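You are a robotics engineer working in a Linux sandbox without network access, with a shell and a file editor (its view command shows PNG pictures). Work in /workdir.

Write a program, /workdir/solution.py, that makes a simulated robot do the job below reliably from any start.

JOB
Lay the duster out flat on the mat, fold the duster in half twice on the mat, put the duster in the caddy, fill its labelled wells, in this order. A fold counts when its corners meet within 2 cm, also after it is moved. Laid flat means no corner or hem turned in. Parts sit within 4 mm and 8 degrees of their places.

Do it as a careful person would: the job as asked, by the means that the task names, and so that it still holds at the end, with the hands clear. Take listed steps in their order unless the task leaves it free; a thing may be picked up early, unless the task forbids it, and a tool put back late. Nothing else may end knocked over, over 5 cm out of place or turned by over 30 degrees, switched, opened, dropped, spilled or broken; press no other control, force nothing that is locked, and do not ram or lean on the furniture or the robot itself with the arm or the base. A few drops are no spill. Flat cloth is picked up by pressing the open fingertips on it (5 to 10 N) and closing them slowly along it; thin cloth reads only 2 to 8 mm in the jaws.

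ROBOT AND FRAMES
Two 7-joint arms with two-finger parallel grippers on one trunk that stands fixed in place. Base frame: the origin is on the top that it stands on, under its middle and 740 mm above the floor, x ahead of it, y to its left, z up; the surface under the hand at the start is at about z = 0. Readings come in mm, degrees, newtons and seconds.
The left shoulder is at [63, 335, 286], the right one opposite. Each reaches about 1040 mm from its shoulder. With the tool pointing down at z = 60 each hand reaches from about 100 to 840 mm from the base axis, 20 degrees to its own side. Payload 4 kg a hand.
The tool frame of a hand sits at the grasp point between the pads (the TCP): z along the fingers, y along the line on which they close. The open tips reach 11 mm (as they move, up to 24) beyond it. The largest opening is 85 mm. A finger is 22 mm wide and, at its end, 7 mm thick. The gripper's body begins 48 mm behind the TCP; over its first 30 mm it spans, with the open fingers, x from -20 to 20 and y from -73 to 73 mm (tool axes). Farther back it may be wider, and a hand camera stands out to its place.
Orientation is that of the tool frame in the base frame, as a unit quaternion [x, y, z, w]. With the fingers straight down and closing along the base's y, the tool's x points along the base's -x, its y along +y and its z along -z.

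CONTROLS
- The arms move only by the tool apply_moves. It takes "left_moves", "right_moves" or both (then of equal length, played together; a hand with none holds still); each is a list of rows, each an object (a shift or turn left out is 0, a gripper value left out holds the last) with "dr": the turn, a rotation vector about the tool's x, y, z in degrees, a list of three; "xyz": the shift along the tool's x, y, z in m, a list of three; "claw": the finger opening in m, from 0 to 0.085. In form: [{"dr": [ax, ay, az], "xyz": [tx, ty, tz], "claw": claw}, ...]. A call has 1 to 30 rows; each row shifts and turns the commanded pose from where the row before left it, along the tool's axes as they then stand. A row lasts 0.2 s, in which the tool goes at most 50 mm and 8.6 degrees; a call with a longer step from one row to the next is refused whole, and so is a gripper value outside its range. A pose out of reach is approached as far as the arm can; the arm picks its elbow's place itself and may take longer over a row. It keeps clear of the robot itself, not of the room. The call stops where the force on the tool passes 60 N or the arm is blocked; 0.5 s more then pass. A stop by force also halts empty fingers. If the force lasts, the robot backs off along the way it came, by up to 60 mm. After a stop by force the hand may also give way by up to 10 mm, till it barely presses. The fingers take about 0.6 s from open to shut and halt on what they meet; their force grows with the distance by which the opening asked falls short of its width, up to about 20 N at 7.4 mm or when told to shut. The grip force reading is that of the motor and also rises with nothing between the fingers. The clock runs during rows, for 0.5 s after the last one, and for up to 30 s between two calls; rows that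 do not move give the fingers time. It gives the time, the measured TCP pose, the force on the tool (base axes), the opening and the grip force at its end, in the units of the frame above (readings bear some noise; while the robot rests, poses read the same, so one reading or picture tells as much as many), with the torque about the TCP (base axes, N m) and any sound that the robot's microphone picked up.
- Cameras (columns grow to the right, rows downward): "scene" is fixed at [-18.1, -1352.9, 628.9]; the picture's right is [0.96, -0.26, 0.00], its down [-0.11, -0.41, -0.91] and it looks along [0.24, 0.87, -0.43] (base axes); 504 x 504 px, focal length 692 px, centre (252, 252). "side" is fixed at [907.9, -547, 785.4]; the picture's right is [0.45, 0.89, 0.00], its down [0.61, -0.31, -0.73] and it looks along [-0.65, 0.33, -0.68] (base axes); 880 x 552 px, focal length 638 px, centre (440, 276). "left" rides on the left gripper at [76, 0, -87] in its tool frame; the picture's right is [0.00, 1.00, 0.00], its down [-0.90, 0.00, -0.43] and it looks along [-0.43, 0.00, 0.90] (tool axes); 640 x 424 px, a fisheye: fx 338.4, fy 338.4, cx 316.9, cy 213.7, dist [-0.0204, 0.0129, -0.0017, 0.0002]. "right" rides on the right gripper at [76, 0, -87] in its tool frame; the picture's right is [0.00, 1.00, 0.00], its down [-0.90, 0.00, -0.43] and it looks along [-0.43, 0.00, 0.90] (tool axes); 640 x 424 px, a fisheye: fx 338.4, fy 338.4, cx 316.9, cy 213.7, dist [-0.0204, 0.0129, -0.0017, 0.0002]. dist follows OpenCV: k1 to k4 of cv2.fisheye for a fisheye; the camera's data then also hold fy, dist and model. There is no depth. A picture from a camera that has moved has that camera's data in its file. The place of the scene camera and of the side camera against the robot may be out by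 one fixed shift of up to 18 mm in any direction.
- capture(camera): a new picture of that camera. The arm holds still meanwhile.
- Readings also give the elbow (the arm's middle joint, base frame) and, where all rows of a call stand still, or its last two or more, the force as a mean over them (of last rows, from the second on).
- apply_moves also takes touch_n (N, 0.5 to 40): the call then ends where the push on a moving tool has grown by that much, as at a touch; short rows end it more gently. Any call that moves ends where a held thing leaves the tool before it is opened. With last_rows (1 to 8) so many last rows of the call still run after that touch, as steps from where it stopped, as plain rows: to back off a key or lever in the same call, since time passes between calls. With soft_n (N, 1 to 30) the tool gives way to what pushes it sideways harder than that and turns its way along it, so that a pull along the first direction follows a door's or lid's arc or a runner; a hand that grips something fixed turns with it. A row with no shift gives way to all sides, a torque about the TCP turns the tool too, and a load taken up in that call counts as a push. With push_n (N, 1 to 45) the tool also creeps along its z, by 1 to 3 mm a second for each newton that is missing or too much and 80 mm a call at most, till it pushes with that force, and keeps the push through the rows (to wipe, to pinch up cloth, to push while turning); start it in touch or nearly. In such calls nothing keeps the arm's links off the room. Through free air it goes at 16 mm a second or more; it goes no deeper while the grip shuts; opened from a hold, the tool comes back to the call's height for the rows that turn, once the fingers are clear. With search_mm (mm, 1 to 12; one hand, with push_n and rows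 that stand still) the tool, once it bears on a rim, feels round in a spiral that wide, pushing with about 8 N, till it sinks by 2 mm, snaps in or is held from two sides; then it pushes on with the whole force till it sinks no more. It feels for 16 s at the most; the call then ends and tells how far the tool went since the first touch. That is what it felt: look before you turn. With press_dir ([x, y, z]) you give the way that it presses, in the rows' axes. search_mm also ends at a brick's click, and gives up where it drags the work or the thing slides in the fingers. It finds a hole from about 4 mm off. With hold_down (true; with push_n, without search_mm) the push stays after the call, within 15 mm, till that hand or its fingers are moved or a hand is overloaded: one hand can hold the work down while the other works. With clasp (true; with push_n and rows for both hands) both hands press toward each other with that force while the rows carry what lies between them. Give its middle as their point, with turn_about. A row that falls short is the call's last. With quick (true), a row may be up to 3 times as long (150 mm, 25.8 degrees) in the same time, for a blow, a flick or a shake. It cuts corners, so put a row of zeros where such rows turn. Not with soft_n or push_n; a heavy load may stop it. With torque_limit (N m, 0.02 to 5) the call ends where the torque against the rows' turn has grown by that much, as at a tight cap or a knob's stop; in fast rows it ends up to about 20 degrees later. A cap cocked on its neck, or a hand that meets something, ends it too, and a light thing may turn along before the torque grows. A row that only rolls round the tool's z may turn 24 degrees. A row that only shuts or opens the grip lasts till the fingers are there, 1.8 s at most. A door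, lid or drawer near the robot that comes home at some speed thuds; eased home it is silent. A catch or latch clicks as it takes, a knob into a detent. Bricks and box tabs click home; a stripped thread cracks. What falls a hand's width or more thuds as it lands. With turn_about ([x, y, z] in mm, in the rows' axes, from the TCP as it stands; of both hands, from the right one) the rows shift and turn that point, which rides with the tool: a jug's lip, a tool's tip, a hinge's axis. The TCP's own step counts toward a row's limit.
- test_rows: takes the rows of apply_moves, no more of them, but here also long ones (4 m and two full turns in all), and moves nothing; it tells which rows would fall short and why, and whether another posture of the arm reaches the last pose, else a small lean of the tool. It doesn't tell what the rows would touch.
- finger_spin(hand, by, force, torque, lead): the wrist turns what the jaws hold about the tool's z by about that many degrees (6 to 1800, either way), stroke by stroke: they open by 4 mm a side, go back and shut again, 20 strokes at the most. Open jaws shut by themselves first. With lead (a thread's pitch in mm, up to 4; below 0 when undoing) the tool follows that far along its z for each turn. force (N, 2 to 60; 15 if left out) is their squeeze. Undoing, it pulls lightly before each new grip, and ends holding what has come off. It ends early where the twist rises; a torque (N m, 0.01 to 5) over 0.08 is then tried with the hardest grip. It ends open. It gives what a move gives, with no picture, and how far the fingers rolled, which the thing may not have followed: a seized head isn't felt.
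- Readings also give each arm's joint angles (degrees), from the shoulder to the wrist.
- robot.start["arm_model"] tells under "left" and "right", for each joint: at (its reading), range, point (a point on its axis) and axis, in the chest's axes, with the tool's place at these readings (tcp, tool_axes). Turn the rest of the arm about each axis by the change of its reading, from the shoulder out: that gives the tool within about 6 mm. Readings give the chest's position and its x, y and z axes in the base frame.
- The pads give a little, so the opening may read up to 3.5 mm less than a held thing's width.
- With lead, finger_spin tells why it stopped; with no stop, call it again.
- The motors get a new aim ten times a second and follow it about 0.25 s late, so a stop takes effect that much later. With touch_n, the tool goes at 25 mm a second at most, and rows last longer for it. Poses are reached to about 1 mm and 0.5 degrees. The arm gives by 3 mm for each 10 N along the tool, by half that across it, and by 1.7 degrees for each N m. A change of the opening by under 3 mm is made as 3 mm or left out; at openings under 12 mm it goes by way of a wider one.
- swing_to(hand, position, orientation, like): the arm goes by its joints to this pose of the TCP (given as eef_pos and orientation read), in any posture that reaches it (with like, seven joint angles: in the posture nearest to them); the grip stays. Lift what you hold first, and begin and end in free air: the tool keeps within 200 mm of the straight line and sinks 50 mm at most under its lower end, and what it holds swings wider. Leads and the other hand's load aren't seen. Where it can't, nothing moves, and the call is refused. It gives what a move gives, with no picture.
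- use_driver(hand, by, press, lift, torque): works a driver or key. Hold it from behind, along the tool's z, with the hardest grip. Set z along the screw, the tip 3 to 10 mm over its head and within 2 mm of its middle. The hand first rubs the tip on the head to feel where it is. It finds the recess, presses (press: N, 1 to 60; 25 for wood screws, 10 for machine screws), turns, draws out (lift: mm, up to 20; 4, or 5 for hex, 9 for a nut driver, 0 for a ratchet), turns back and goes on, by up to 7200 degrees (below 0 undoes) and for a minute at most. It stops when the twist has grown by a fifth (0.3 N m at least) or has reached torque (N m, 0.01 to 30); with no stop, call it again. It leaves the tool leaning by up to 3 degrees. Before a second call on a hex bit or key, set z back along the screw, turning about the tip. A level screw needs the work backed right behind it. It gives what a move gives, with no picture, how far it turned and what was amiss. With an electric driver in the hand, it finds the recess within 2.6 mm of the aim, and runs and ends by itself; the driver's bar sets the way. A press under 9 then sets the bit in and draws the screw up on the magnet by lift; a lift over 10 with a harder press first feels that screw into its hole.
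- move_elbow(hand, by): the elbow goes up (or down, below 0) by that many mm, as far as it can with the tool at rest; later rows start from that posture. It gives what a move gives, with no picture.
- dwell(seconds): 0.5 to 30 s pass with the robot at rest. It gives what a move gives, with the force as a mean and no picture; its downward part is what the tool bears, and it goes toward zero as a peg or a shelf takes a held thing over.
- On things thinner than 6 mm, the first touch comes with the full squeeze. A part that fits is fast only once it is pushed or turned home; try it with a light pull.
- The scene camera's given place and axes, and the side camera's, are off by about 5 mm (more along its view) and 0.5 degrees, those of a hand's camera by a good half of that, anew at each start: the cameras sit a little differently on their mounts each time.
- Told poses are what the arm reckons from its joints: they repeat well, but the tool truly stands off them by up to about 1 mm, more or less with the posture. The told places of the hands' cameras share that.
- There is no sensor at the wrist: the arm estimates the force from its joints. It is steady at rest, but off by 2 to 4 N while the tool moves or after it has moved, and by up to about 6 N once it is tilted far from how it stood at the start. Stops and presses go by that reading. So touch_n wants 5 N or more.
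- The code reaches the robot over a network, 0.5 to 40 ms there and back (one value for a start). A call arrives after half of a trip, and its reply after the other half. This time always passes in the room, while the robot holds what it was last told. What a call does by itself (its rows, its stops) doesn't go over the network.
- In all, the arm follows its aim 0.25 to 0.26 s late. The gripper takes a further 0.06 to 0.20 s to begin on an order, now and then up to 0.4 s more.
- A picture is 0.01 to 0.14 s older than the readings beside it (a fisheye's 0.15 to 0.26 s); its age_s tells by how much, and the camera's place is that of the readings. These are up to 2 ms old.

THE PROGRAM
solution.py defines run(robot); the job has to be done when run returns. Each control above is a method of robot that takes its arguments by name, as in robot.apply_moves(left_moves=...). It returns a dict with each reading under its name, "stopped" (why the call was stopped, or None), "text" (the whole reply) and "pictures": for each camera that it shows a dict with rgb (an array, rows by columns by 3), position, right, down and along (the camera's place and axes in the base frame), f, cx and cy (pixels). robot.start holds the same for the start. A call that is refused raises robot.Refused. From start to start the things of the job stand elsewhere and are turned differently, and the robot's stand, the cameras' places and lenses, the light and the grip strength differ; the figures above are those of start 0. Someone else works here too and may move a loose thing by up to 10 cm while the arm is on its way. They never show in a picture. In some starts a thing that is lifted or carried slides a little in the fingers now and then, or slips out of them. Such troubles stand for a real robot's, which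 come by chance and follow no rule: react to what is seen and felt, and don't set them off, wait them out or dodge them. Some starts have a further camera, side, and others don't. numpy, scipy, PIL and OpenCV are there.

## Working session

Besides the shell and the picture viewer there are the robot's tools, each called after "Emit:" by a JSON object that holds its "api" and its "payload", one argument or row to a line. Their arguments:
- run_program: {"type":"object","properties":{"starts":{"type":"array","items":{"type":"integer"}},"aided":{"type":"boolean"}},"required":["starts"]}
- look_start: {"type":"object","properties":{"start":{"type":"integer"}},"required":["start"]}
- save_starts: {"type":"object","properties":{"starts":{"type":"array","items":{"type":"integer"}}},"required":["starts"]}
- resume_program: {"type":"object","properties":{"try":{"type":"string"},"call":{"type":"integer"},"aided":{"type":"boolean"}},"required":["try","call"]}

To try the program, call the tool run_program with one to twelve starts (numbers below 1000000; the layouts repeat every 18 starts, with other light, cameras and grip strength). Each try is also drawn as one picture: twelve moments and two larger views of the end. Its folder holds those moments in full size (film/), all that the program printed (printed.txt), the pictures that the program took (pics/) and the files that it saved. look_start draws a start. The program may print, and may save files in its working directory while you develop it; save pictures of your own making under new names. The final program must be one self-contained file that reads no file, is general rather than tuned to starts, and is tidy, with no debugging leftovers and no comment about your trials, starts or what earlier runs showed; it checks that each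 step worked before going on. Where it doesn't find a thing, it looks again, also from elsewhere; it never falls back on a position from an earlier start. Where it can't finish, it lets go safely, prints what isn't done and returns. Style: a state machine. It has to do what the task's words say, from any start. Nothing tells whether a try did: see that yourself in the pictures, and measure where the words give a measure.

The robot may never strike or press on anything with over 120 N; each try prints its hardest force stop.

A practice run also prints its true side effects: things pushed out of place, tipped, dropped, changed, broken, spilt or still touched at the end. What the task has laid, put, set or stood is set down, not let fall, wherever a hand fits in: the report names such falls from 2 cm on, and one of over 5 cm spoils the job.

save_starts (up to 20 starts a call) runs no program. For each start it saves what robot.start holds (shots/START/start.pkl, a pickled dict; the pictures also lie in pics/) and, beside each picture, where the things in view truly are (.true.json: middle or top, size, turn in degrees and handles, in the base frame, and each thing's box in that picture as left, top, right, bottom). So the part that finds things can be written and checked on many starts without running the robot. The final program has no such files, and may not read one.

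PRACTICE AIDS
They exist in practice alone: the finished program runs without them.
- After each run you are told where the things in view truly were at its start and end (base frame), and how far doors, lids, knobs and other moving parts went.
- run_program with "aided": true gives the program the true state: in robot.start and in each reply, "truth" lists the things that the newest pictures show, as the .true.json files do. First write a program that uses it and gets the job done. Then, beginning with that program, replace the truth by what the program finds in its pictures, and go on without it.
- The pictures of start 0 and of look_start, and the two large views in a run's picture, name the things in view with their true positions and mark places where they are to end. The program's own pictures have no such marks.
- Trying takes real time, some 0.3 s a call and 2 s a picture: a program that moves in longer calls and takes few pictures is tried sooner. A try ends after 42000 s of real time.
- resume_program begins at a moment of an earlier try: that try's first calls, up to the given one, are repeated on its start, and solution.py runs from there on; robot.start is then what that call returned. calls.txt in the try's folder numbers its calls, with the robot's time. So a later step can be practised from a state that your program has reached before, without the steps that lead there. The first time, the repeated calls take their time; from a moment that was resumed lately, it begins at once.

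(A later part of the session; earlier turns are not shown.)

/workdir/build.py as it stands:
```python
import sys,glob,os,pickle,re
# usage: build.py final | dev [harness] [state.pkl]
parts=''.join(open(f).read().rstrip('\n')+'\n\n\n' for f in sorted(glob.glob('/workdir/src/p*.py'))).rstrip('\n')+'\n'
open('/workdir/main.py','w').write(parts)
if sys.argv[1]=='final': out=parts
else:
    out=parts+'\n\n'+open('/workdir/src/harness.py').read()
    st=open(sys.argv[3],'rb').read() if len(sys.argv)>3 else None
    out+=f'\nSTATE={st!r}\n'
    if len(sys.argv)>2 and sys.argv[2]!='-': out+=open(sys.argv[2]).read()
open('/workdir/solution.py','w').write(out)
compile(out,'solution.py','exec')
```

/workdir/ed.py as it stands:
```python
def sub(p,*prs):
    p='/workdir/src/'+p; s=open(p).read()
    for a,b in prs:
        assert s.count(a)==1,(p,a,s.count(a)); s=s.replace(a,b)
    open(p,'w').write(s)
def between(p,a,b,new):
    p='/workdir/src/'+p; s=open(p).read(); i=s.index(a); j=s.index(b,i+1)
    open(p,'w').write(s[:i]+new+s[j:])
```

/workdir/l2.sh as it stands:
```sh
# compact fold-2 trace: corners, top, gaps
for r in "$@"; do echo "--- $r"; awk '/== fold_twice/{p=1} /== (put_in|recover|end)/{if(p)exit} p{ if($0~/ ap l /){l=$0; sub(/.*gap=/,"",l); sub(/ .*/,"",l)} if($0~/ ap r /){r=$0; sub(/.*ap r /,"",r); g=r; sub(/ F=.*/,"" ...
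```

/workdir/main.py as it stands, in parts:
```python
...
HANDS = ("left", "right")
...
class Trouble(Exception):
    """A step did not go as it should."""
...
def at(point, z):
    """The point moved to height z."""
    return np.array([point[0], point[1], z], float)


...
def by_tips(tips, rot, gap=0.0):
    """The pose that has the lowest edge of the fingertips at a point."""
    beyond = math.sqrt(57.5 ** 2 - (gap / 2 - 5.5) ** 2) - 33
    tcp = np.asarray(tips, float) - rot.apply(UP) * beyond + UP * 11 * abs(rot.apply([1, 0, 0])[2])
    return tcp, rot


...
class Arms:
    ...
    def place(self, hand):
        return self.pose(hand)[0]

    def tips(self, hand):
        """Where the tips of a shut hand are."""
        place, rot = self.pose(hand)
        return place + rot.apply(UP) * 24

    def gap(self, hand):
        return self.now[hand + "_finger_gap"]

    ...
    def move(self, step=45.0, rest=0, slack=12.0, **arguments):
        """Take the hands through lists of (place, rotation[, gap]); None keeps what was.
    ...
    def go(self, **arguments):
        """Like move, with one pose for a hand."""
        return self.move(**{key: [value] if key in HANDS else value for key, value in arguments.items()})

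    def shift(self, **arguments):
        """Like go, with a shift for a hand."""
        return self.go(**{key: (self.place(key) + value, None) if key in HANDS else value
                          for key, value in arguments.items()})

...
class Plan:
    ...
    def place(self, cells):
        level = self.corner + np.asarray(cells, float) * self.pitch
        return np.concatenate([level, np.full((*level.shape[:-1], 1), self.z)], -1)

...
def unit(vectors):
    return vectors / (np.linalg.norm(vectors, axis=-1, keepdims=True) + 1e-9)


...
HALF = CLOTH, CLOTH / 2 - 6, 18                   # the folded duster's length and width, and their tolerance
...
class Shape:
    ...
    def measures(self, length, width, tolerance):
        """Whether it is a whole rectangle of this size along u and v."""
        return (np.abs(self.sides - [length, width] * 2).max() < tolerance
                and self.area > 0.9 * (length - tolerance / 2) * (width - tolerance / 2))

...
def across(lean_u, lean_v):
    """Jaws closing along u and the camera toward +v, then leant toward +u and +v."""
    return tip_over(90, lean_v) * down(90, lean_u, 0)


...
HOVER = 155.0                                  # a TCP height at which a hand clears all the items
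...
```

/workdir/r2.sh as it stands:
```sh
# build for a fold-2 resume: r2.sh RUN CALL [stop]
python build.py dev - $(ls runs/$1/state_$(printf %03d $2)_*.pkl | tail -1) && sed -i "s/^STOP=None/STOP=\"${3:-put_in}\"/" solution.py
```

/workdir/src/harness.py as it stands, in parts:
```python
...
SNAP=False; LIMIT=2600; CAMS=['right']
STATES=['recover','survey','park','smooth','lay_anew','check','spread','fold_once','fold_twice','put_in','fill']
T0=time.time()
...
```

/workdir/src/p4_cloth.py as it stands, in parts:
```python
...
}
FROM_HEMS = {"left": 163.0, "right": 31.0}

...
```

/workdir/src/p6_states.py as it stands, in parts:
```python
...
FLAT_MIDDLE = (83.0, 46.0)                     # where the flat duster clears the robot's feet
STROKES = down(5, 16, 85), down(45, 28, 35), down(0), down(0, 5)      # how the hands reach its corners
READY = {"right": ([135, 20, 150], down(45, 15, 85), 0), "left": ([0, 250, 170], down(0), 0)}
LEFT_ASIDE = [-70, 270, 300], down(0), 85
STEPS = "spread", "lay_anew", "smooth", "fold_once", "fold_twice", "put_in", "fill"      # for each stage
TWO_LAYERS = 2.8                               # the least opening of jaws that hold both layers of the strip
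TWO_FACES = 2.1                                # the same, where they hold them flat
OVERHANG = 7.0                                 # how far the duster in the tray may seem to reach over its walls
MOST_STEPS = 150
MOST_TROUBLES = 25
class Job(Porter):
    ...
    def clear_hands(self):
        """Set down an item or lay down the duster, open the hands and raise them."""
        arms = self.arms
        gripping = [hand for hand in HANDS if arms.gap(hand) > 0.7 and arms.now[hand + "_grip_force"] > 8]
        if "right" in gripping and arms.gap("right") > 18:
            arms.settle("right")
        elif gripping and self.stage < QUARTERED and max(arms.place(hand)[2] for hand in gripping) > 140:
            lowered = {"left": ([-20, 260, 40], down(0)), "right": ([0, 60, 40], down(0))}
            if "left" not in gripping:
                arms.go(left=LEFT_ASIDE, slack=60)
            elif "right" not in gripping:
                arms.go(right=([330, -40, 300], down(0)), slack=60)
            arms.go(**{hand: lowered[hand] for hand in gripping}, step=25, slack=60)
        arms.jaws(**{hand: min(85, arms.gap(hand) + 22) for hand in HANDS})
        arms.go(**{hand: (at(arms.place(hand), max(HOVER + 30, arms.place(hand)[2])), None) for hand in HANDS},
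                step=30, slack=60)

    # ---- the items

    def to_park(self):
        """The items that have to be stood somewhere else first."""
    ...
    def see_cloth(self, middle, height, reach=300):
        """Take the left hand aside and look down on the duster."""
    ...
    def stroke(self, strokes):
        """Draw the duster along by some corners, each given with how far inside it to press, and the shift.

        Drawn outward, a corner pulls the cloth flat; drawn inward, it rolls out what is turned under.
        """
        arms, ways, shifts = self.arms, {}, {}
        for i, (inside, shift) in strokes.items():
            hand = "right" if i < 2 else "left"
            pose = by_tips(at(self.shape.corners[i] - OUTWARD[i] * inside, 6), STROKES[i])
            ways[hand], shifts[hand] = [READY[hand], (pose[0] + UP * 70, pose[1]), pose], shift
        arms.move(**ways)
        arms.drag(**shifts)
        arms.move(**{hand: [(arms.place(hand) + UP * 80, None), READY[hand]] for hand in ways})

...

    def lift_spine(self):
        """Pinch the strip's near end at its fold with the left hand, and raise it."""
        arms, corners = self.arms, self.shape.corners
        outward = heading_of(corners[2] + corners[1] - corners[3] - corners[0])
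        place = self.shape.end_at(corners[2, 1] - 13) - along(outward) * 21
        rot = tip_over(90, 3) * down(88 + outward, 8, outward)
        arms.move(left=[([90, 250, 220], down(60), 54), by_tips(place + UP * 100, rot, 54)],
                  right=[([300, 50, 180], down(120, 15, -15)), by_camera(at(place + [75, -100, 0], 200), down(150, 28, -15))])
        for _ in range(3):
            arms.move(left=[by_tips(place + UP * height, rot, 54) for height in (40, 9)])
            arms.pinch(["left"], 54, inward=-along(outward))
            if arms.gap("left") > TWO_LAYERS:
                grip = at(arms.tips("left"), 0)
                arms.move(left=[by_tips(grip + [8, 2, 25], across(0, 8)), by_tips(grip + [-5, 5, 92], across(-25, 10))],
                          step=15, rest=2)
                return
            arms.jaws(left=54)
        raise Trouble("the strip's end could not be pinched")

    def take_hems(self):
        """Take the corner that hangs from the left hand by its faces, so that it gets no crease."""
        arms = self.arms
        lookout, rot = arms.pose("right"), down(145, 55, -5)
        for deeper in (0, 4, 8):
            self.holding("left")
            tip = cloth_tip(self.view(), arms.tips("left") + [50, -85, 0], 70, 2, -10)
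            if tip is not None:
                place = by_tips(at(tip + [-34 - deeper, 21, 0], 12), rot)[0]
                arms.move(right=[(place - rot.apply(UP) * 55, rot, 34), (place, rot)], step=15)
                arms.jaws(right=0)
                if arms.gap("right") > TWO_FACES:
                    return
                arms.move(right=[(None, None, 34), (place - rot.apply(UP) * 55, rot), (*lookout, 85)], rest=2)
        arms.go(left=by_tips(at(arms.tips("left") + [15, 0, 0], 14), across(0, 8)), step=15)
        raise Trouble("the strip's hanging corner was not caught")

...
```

```bash
cd /workdir && sh l2.sh 141_start0 141_start9; grep -A60 -m1 'TROUBLE the strip' runs/141_start0/log.txt | grep -E 'cloth|==|capture' | cut -c1-220; ls runs/141_start0/pics | sed -n 1,200p | tr '\n' ' ' | cut -c1-1500
```

```text
--- 141_start0
 [[-105,52,4],[255,49,3],[264,61,1],[-93,60,3]] D 370/370 top 18.0 L54.5 R85.2 [340.6 90.7 88.7]
 [[-101,50,4],[258,63,2],[267,82,1],[-89,59,3]] D 370/370 top 22.0 L3.2 R85.2 [340.6 90.7 88.7]
 [[-76,50,5],[275,121,5],[285,125,1],[-65,59,3]] D 368/368 top 105.0 L2.5 R85.2 [340.6 90.7 88.7]
 cloth_tip [287.1 120.8 2. ]
 [[-76,50,5],[275,121,5],[279,131,1],[-65,59,3]] D 364/364 top 105.0 L2.5 R33.5 [271.1 144.7 33.9]
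 [[-72,48,5],[274,122,7],[284,129,1],[-63,59,3]] D 365/365 top 105.0 L2.5 R2.0 [271.2 144.6 33.9]
 [[-71,49,5],[276,129,6],[286,130,1],[-63,59,3]] D 366/366 top 105.0 L2.5 R85.2 [340.7 90.4 89. ]
 cloth_tip [286.9 125.9 2. ]
 [[-71,49,5],[275,128,7],[282,134,1],[-63,59,3]] D 364/364 top 105.0 L2.5 R34.5 [267.8 151. 32.9]
 [[-71,48,5],[274,127,7],[281,136,2],[-62,59,3]] D 363/363 top 105.0 L2.5 R2.0 [267.7 150.8 33.9]
 [[-71,48,5],[276,132,6],[286,134,1],[-62,59,3]] D 367/367 top 105.0 L2.5 R85.2 [341. 91.2 88.3]
 cloth_tip [287.1 129.4 2. ]
 [[-71,48,5],[276,132,6],[284,136,1],[-62,59,3]] D 366/366 top 105.0 L2.5 R34.5 [263. 153.4 33.8]
 [[-68,47,5],[276,131,6],[286,133,1],[-61,58,3]] D 364/364 top 105.0 L2.5 R2.0 [263.1 153.4 33.9]
 [[-68,47,5],[277,133,5],[286,134,1],[-61,58,3]] D 365/365 top 105.0 L2.5 R85.2 [341. 91.3 88.8]
 [[-68,48,5],[278,132,7],[286,131,1],[-61,59,3]] D 364/364 top 34.0 L2.5 R85.2 [341. 91.3 88.8]
!! TROUBLE the strip's hanging corner was not caught
--- 141_start9
 [[-100,46,4],[261,52,2],[269,64,1],[-91,53,3]] D 369/369 top 19.0 L7.2 R85.2 [344.5 91.1 89. ]
 [[-83,42,4],[264,117,1],[268,127,1],[-76,51,3]] D 361/361 top 105.0 L6.0 R85.2 [344.5 91.1 89. ]
 cloth_tip [270.1 125.5 2. ]
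 [[-83,42,4],[264,118,1],[269,127,1],[-76,51,3]] D 362/362 top 104.0 L6.0 R33.6 [253.6 145.9 33.4]
 [[-80,42,4],[261,121,3],[267,131,1],[-73,50,3]] D 358/358 top 104.0 L6.0 R2.4 [254.3 146.2 33.3]
 [[-41,65,4],[303,54,49],[309,54,41],[-34,72,3]] D 350/352 top 60.0 L6.0 R2.4 [313.2 94.9 58.4]
 [[-8,66,4],[317,49,67],[325,49,61],[1,73,3]] D 333/338 top 72.0 L0.0 R2.4 [328.9 90.7 75.4]
!! TROUBLE a move was stopped: stopped in row 4 (left hand): the held thing left the tool; the commanded pose is now the measured one
== recover after call 121 rt=448 cpu=7
#126 capture right own [[-68, 48, 5], [280, 129, 7], [288, 126, 1], [-61, 59, 3]] D 365/365 open 0.47 top 38.0
#128 capture right own [[-68, 48, 5], [280, 129, 7], [288, 126, 1], [-61, 59, 3]] D 365/365 open 0.47 top 38.0
#130 capture right own [[-68, 48, 5], [280, 129, 7], [288, 126, 1], [-61, 59, 3]] D 365/365 open 0.47 top 38.0
#132 capture right own [[-68, 48, 5], [280, 129, 7], [288, 126, 1], [-61, 59, 3]] D 365/365 open 0.47 top 38.0
   cloth [[-64, 46], [291, 121], [247, 252], [-84, 224]] sides [362.3 138.8 331.7 178.8] area 0.448 blunt [15.  17.8  9.5 13.6]
#134 capture right own [[-68, 48, 5], [280, 129, 7], [288, 126, 1], [-61, 59, 3]] D 365/365 open 0.47 top 38.0
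   cloth [[-66, 44], [288, 122], [254, 252], [-84, 222]] sides [362.  133.8 339.1 178.5] area 0.449 blunt [14.2 18.4  8.7 13.4]
== lay_anew after call 135 rt=476 cpu=10
!! TROUBLE the left hand has no cloth
== recover after call 138 rt=533 cpu=10
000_left.json 000_left.png 000_right.json 000_right.png 000_scene.json 000_scene.png 000_side.json 000_side.png 001_right.json 001_right.png 003_right.json 003_right.png 006_right.json 006_right.png 008_right.json 008_right.png 011_right.json 011_right.png 015_right.json 015_right.png 017_right.json 017_right.png 024_right.json 024_right.png 027_right.json 027_right.png 034_right.json 034_right.png 040_right.json 040_right.png 043_right.json 043_right.png 050_right.json 050_right.png 056_right.json 056_right.png 059_right.json 059_right.png 066_right.json 066_right.png 072_right.json 072_right.png 075_right.json 075_right.png 082_right.json 082_right.png 098_right.json 098_right.png 104_right.json 104_right.png 110_right.json 110_right.png 116_right.json 116_right.png 128_right.json 128_right.png 136_right.json 136_right.png 140_right.json 140_right.png 145_right.json 145_right.png 155_right.json 155_right.png 158_right.json 158_right.png 160_right.json 160_right.png 162_right.json 162_right.png 164_right.json 164_right.png 173_right.json 173_right.png 176_right.json 176_right.png 178_right.json 178_right.png 180_right.json 180_right.png 183_right.json 183_right.png 192_right.json 192_right.png 195_right.json 195_right.png 197_right.json 197_right.png 199_right.json 199_right.png 202_right.json 202_right.png 211_right.json 211_right.png 213_right.json 213_right.png 215_right.json 215_right.png 218_right.json 218_right.png 221_right.json 221_right.png 230_right.json 230_right.
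```

```bash
cd /workdir && cp -r src keep/src_141 && python - <<'E'
from ed import *
sub('src/p4_cloth.py',('FROM_HEMS = {"left": 163.0, "right": 31.0}','FROM_HEMS = {"left": 150.0, "right": 33.0}'))
sub('src/p6_states.py',('TWO_FACES = 2.1 ','TWO_FACES = 1.95'),
('''        arms.go(**{hand: (at(arms.place(hand), max(HOVER + 30, arms.place(hand)[2])), None) for hand in HANDS},
                step=30, slack=60)
''','''        arms.go(**{hand: (at(arms.place(hand), max(HOVER + 30, arms.place(hand)[2])), None) for hand in HANDS},
                step=30, slack=60)
        apart = at(arms.place("left") - arms.place("right"), 0)
        if np.linalg.norm(apart) < HANDS_APART - 10:
            arms.shift(left=unit(apart) * HANDS_APART - apart, slack=60)
'''),
('MOST_STEPS = 150','HANDS_APART = 280.0                            # the distance at which the hands can turn freely\nMOST_STEPS = 150'))
E
sh r2.sh 141_start0 104 fill
```

```text
Traceback (most recent call last):
  File "<stdin>", line 2, in <module>
  File "/workdir/ed.py", line 2, in sub
    p='/workdir/src/'+p; s=open(p).read()
                           ~~~~^^^
FileNotFoundError: [Errno 2] No such file or directory: '/workdir/src/src/p4_cloth.py'
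```

Emit:
{"api": "resume_program", "payload": {
  "try": "141_start0",
  "call": 104,
  "aided": true
}}

```text
start 0: the program ran to its end; ended at 246 s after 19 calls; force stops 0; side effects: none; picture: runs/142_start0/film.png
truly, at the start (base frame, mm): duster middle [408.0, -481.0, 17.0], its own corners [[263.0, -501.0, 12.0], [415.0, -634.0, 5.0], [525.0, -516.0, 5.0], [384.0, -338.0, 5.0]], 34% lying open; mat top [110.0, -103.0, 2.0], turned 45.0 degrees; caddy top [406.0, -480.0, 4.0], turned 48.0 degrees; caddy middle [432.0, -451.0, 13.0], turned -42.0 degrees; tool oil dropper middle [211.0, -404.0, 54.0], turned 60.0 degrees; polish tin middle [324.0, -250.0, 24.0], turned -98.0 degrees; grease stick middle [433.0, -179.0, 40.0], turned -55.0 degrees; round brush middle [311.0, -349.0, 53.0], turned -49.0 degrees; deep twenty-four socket middle [585.0, -682.0, 33.0], turned -57.0 degrees; spark plug socket middle [641.0, -623.0, 32.0], turned -66.0 degrees; short thirty-two socket middle [524.0, -744.0, 19.0], turned 151.0 degrees; tall socket extension middle [639.0, -740.0, 63.0], turned -75.0 degrees; deep eighteen socket middle [576.0, -797.0, 33.0], turned 165.0 degrees; drive adaptor middle [705.0, -565.0, 20.0], turned -58.0 degrees; deep twenty-seven socket middle [699.0, -679.0, 33.0], turned -60.0 degrees; short twenty-four socket middle [756.0, -619.0, 19.0], turned 175.0 degrees
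truly, at the end (base frame, mm): duster middle [283.0, -36.0, 7.0], its own corners [[156.0, -29.0, 5.0], [160.0, -29.0, 6.0], [170.0, -35.0, 10.0], [168.0, -30.0, 3.0]], 26% lying open; mat top [110.0, -103.0, 2.0], turned 45.0 degrees; caddy top [405.0, -480.0, 4.0], turned 48.0 degrees; caddy middle [432.0, -452.0, 13.0], turned -42.0 degrees; tool oil dropper middle [582.0, -124.0, 54.0], turned -90.0 degrees; polish tin middle [684.0, -259.0, 23.0], turned -69.0 degrees; grease stick middle [718.0, -327.0, 40.0], turned -55.0 degrees; round brush middle [633.0, -176.0, 53.0], turned -49.0 degrees
fold_twice: a move fell short of its pose
The job is done.
```

```bash
cd /workdir && sh l2.sh 142_start0; python - <<'E'
from ed import *
sub('p4_cloth.py',('FROM_HEMS = {"left": 163.0, "right": 31.0}','FROM_HEMS = {"left": 150.0, "right": 33.0}'))
sub('p6_states.py',
('''        arms.go(**{hand: (at(arms.place(hand), max(HOVER + 30, arms.place(hand)[2])), None) for hand in HANDS},
                step=30, slack=60)
''','''        arms.go(**{hand: (at(arms.place(hand), max(HOVER + 30, arms.place(hand)[2])), None) for hand in HANDS},
                step=30, slack=60)
        apart = at(arms.place("left") - arms.place("right"), 0)
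        if np.linalg.norm(apart) < HANDS_APART - 10:
            arms.shift(left=unit(apart) * HANDS_APART - apart, slack=60)
'''),
('MOST_STEPS = 150','HANDS_APART = 280.0                            # the distance at which the hands can turn freely\nMOST_STEPS = 150'))
E
sh r2.sh 141_start5 103 fill
```

```text
--- 142_start0
 [[-105,52,4],[255,49,3],[264,61,1],[-93,60,3]] D 370/370 top 20.0 L54.5 R85.2 [341.5 90.3 89. ]
 [[-105,52,4],[255,49,3],[264,61,1],[-93,60,3]] D 370/370 top 18.0 L54.5 R85.2 [341.5 90.3 89. ]
 [[-105,52,5],[255,56,2],[264,71,1],[-93,60,3]] D 370/370 top 26.0 L2.8 R85.2 [341.5 90.3 89. ]
 [[-105,52,5],[255,53,3],[264,66,1],[-93,60,3]] D 370/370 top 24.0 L53.5 R85.2 [341.5 90.3 89. ]
 [[-105,52,5],[255,52,3],[265,66,1],[-93,60,3]] D 371/371 top 20.0 L54.0 R85.2 [341.5 90.3 89. ]
 [[-105,51,5],[256,57,5],[265,69,1],[-93,60,3]] D 370/370 top 20.0 L8.5 R85.2 [341.5 90.3 89. ]
 [[-86,48,5],[262,122,1],[267,133,1],[-75,58,3]] D 364/364 top 105.0 L6.5 R85.2 [341.5 90.3 89. ]
 cloth_tip [268.6 127.9 2. ]
 [[-86,48,5],[262,123,1],[267,134,1],[-75,58,3]] D 363/363 top 105.0 L6.5 R34.5 [252.9 152. 33.3]
 [[-81,47,5],[261,128,1],[264,138,1],[-71,57,3]] D 357/357 top 105.0 L6.5 R2.8 [252.9 152.1 33.4]
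 [[-42,74,5],[305,59,50],[315,66,34],[-32,81,3]] D 358/359 top 60.0 L4.5 R2.5 [313.7 100.5 58. ]
 [[-9,73,5],[182,61,134],[189,63,135],[1,81,3]] D 198/237 top 139.0 L4.8 R2.8 [183.6 98.4 146.3]
 cloth_tip [-5.8 70.1 5. ]
 cloth_tip [7.2 244.8 10. ]
 [[-9,73,5],[41,69,64],[46,71,67],[1,81,3]] D 55/83 top 70.0 L4.8 R2.8 [37.7 106.1 71.6]
 cloth_tip [-6.9 68.3 5. ]
 [[-12,73,7],[7,71,23],[12,73,29],[-2,81,3]] D 24/33 top 31.0 L4.8 R2.8 [4.5 106.2 32.9]
 [[-16,85,4],[-3,95,33],[11,98,40],[-6,93,3]] D 29/46 top 40.0 L4.8 R19.5 [3.8 118.4 34.8]
!! TROUBLE a move fell short of its pose
```

```bash
cd /workdir && for d in runs/140_* runs/141_*; do echo -n "$d "; grep -B3 -m1 '== fold_twice' $d/log.txt | grep 'cloth \[' | cut -c9-150; done; grep -A45 -m1 'TROUBLE a move was stopped: stopped in row 4' runs/141_start9/log.txt | grep -vE '^ +>|true|standing|lying' | cut -c1-200; grep -A8 '== fold_twice after call 124' runs/141_start9/log.txt | cut -c1-300
```

```text
runs/140_start12  [[-102, 48], [258, 45], [272, 224], [-93, 224]] sides [360.7 179.7 365.  176.7] area 0.493 blunt [14.1 25.5 14.1 14.1]
runs/140_start13  [[-98, 46], [260, 45], [272, 226], [-90, 223]] sides [358.  181.1 362.  177.2] area 0.49 blunt [15.6 24.  15.6 14.1]
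runs/140_start14  [[-98, 43], [261, 47], [272, 225], [-94, 222]] sides [359.  178.8 366.  179.3] area 0.493 blunt [15.6 24.  12.7 14.8]
runs/140_start3  [[-99, 46], [259, 43], [272, 223], [-92, 224]] sides [358.  180.8 364.4 177.8] area 0.492 blunt [14.1 24.  12.7 12.7]
runs/140_start4  [[-100, 44], [260, 44], [273, 225], [-93, 223]] sides [359.8 181.9 366.5 179.1] area 0.494 blunt [14.1 24.  12.7 15.6]
runs/140_start8  [[-100, 46], [261, 48], [273, 226], [-94, 224]] sides [360.5 179.  366.3 178.5] area 0.495 blunt [14.9 25.5 13.4 14.1]
runs/141_start0  [[-102, 48], [255, 45], [270, 223], [-95, 225]] sides [357.3 178.6 364.5 177.1] area 0.488 blunt [15.6 29.  13.4 13.4]
runs/141_start1  [[-106, 48], [253, 42], [269, 223], [-92, 218]] sides [359.4 181.9 361.7 170.3] area 0.484 blunt [14.1 19.8 12.7 19.1]
runs/141_start10  [[-100, 47], [257, 44], [272, 223], [-93, 224]] sides [357.4 179.6 365.  177.6] area 0.49 blunt [14.1 24.  15.6 12.7]
runs/141_start11  [[-101, 45], [257, 44], [271, 224], [-95, 222]] sides [358.4 180.4 366.  177.5] area 0.492 blunt [14.1 25.5 15.6 13.4]
runs/141_start15  [[-100, 46], [259, 45], [270, 226], [-95, 223]] sides [359.  181.4 364.6 177. ] area 0.49 blunt [14.1 21.2 12.7 14.1]
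runs/141_start16  [[-100, 44], [262, 48], [273, 224], [-92, 221]] sides [362.4 177.1 365.4 177. ] area 0.49 blunt [12.7 26.9 12.7 14.1]
runs/141_start17  [[-100, 46], [263, 50], [272, 224], [-89, 221]] sides [363.3 173.9 361.  175.2] area 0.491 blunt [15.6 31.1 13.4 17. ]
runs/141_start2  [[-101, 49], [259, 49], [268, 226], [-95, 224]] sides [360.4 177.4 363.4 174.6] area 0.489 blunt [18.4 25.5 12.7 14.1]
runs/141_start5  [[-101, 44], [259, 44], [269, 224], [-94, 221]] sides [360.  180.4 363.  177.4] area 0.489 blunt [14.1 21.2 12.7 14.1]
runs/141_start6  [[-102, 49], [257, 46], [271, 225], [-95, 227]] sides [359.  180.3 366.4 178.3] area 0.491 blunt [14.1 24.  12.7 13.4]
runs/141_start7  [[-101, 45], [260, 46], [272, 226], [-93, 222]] sides [361.  180.4 364.5 177.6] area 0.491 blunt [14.1 24.  14.1 14.1]
runs/141_start9  [[-98, 46], [259, 46], [274, 227], [-93, 222]] sides [357.8 181.7 366.6 176.8] area 0.494 blunt [12.7 26.9 12.7 14.1]
!! TROUBLE a move was stopped: stopped in row 4 (left hand): the held thing left the tool; the commanded pose is now the measured one
== recover after call 111 rt=346 cpu=9
#112 t=220.6 ap l [306.9 234.2  84.2] F=[ 0.9  1.1 -1.2] gap=22.0 J=[ 43  54  -2  62  -8  59 -86] 
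#112 t=220.6 ap r [329.1  90.7  75.5] F=[ 2.8  0.2 -1.1] gap=24.4 J=[  5  54  27  94 -38  86  85] 
      own [[-8, 66, 4], [337, 52, 53], [339, 54, 52], [1, 73, 3]] D 347/351 open 0.48 top 65.0
#113 t=222.0 ap l [307.  233.6 185. ] F=[ 0.9  0.6 -1.5] gap=22.0 J=[ 43  49  -2  54  -8  72 -88] 
#113 t=222.0 ap r [328.9  90.7 185.5] F=[-1.8 -0.6 -0.7] gap=24.4 J=[  6  42  29  91 -34  97  78] 
      own [[-8, 66, 4], [349, 35, 3], [355, 38, 1], [1, 73, 3]] D 364/364 open 0.52 top 17.0
#114 t=226.5 ap l [-72.6 270.8 299.8] F=[1.2 0.9 0. ] gap=85.2 J=[ 26  -4 -18 112  -1  72   2] 
#114 t=226.5 ap r [376.2 224.2 279. ] F=[ 0.8  1.4 -0.2] gap=85.2 J=[ 51  37  71  82 -40  85 -85] 
#115 t=230.4 sw r [376.  224.7 279. ] F=[-0.4  2.2 -2.1] gap=85.2 J=[  11   24    0   81   -4   73 -115] 
#116 capture right own [[-8, 66, 4], [349, 35, 3], [355, 38, 1], [1, 73, 3]] D 364/364 open 0.52 top 17.0
#117 t=235.0 ap r [218.7   6.7 367.7] F=[ 0.7  1.4 -0.3] gap=85.2 J=[ 14 -21   3 113  -6  78  34] 
#118 capture right own [[-8, 66, 4], [349, 35, 3], [355, 38, 1], [1, 73, 3]] D 364/364 open 0.52 top 17.0
#119 t=238.1 ap r [383.  -13.4 263.8] F=[-1.3  1.3  0.1] gap=85.2 J=[ -6   9   8 105  -5  73 -19] 
#120 capture right own [[-8, 66, 4], [349, 35, 3], [355, 38, 1], [1, 73, 3]] D 364/364 open 0.52 top 17.0
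#121 t=243.2 ap l [-71.9 270.  299.6] F=[ 1.   2.1 -1.8] gap=85.2 J=[ 26  -4 -18 111  -1  72   2] 
#121 t=243.2 ap r [277.9 -21.6 398.1] F=[0.3 1.8 0. ] gap=85.2 J=[  7 -19  11 106  -6  84  49] 
#122 capture right own [[-8, 66, 4], [349, 35, 3], [355, 38, 1], [1, 73, 3]] D 364/364 open 0.52 top 17.0
   cloth [[-4, 67], [353, 37], [372, 208], [14, 245]] sides [358.1 172.4 360.3 178.9] area 0.494 blunt [17.  22.  22.  17.8]
#123 t=245.1 ap l [-72.3 270.9 300.9] F=[ 0.4  0.7 -2.1] gap=85.2 J=[ 26  -4 -18 111  -1  72   2] 
#123 t=245.1 ap r [181.7  81.3 258.4] F=[-0.1  2.8 -1.5] gap=85.2 J=[ 13  -9 -14 125  -8  52  23] 
#124 capture right own [[-8, 66, 4], [349, 35, 3], [355, 38, 1], [1, 73, 3]] D 364/364 open 0.52 top 17.0
   cloth [[-5, 66], [352, 38], [373, 208], [13, 243]] sides [358.7 171.7 362.  177.9] area 0.49 blunt [14.2 22.  20.6 13.6]
== fold_twice after call 124 rt=372 cpu=12
#125 t=249.5 ap l [336.  202.9 124.3] F=[-0.   1.6  0.8] gap=54.4 J=[ 49  78  -5   1   2 108 -87] 
#125 t=249.5 ap r [445.   73.8  89.1] F=[ 1.7  2.4 -0.6] gap=85.2 J=[-21  44  -4  91 -17  66 133] 
!! TROUBLE a move fell short of its pose
== recover after call 125 rt=374 cpu=12
#126 t=250.7 ap l [335.9 203.  124.2] F=[-0.1  1.5  0.9] gap=76.4 J=[ 49  78  -5   1   2 108 -87] 
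== fold_twice after call 124 rt=372 cpu=12
#125 t=249.5 ap l [336.  202.9 124.3] F=[-0.   1.6  0.8] gap=54.4 J=[ 49  78  -5   1   2 108 -87] 
#125 t=249.5 ap r [445.   73.8  89.1] F=[ 1.7  2.4 -0.6] gap=85.2 J=[-21  44  -4  91 -17  66 133] 
     > left hand out of reach, approached as far as the arm can: row 15 (row 15: joint 4 at its end (1 is at the shoulder); short by 19.0 mm and 2.0 degrees) left joints allow a turn about the tool's z of: [260.0, -90.0] right joints allow a turn about the tool's z of: [270.0, -110.0]
!! TROUBLE a move fell short of its pose
== recover after call 125 rt=374 cpu=12
#126 t=250.7 ap l [335.9 203.  124.2] F=[-0.1  1.5  0.9] gap=76.4 J=[ 49  78  -5   1   2 108 -87] 
#126 t=250.7 ap r [445.   73.6  89.2] F=[ 1.8  2.3 -0.7] gap=85.2 J=[-21  44  -4  91 -17  66 133] 
     > left joints allow a turn about the tool's z of: [260.0, -90.0] right joints allow a turn about the tool's z of: [270.0, -110.0]
```

```bash
cd /workdir && python - <<'E'
from ed import *
sub('p6_states.py',
('''            hand = "right" if i < 2 else "left"
''','''            hand = "right" if i < 2 or i + 1 in strokes else "left"
'''),
('''STROKES = down''','''SPINE = np.array([[271.0, 224], [-93, 223]])   # where the ends of the first fold lie within reach
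STROKES = down'''),
('''    def lift_spine(self):
''','''    def align(self):
        """Draw a strip that has shifted back to its place by the ends of its fold."""
        for _ in range(4):
            misses = SPINE - self.shape.corners[2:, :2]
            shifts = np.array([[np.clip(misses[:, 0].mean(), -110, 110), np.clip(miss, 0, 60), 0] for miss in misses[:, 1]])
            if np.abs(shifts).max() < 22:
                return "fold_twice"
            self.stroke({2: ([25, 12, 0], shifts[0]), 3: ([25, 12, 0], shifts[1])})
            self.see_cloth([110, 135], 360)
            if not self.shape.measures(*HALF):
                break
        raise Trouble("the strip does not lie at its place")

    def lift_spine(self):
'''),
('"fold_once", "fold_twice", "put_in"','"fold_once", "align", "put_in"'),
('''                arms.move(left=[by_tips(grip + [8, 2, 25], across(0, 8)), by_tips(grip + [-5, 5, 92], across(-25, 10))],
                          step=15, rest=2)
''','''                arms.move(left=[by_tips(grip + [8, 2, 25], across(0, 8)), by_tips([grip[0] - 5, 216, 92], across(-25, 10))],
                          step=15, rest=2)
'''),
('''        for deeper in (0, 4, 8):
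''','''        for deeper, least in ((0, TWO_FACES), (4, TWO_FACES), (8, TWO_FACES), (4, 0.7), (8, 0.7)):
'''),
('''                if arms.gap("right") > TWO_FACES:''','''                if arms.gap("right") > least:'''),
('''        arms.go(left=by_tips(at(arms.tips("left") + [15, 0, 0], 14), across(0, 8)), step=15)''',
 '''        arms.go(left=by_tips(at(arms.tips("left") + [10, 60, 0], 14), across(0, 8)), step=15)'''))
sub('harness.py',("'fold_once','fold_twice'","'fold_once','align','fold_twice'"))
E
for d in runs/141_*; do awk '/== fold_twice/{p=1} p&&/ ap l /{n++; if(n>=3&&n<=4) printf "%s ", $0; if(n==4){print ""; exit}}' $d/log.txt | sed -E 's/F=\[[^]]*\]//g; s/J=\[[^]]*\]//g; s/t=[0-9.]* ap l//g'; done; python build.py dev -
```

```text
#107  [224.4 217.1  28.3]  gap=3.2   #108  [205.7 224.9 111.3]  gap=2.5   
#121  [229.6 208.   27.1]  gap=6.8   #122  [207.7 214.3 108.9]  gap=4.9   
#100  [234.5 212.   27.7]  gap=8.1   #101  [210.1 219.7 109. ]  gap=4.4   
#103  [230.  210.1  27. ]  gap=6.1   #104  [206.9 217.6 111.2]  gap=4.5   
#112  [234.1 215.7  27. ]  gap=7.5   #113  [208.3 222.5 107.8]  gap=6.0   
#107  [232.  211.2  27.3]  gap=7.6   #108  [208.9 218.8 109.5]  gap=6.9   
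#100  [230.8 210.9  26.7]  gap=8.0   #101  [209.1 218.3 111.1]  gap=5.1   
#124  [225.4 212.6  27.2]  gap=6.4   #125  [205.  220.8 111.2]  gap=6.0   
#106  [233.7 211.6  27. ]  gap=8.4   #107  [208.1 219.3 108.1]  gap=4.3   
#111  [234.4 214.9  27.2]  gap=7.6   #112  [209.5 223.  107.6]  gap=6.1   
#120  [232.3 214.7  27. ]  gap=7.2   #121  [209.  221.9 109.9]  gap=6.0   
#105  [234.7 215.9  26.6]  gap=7.2   #106  [211.5 224.1 110.3]  gap=6.0   
```

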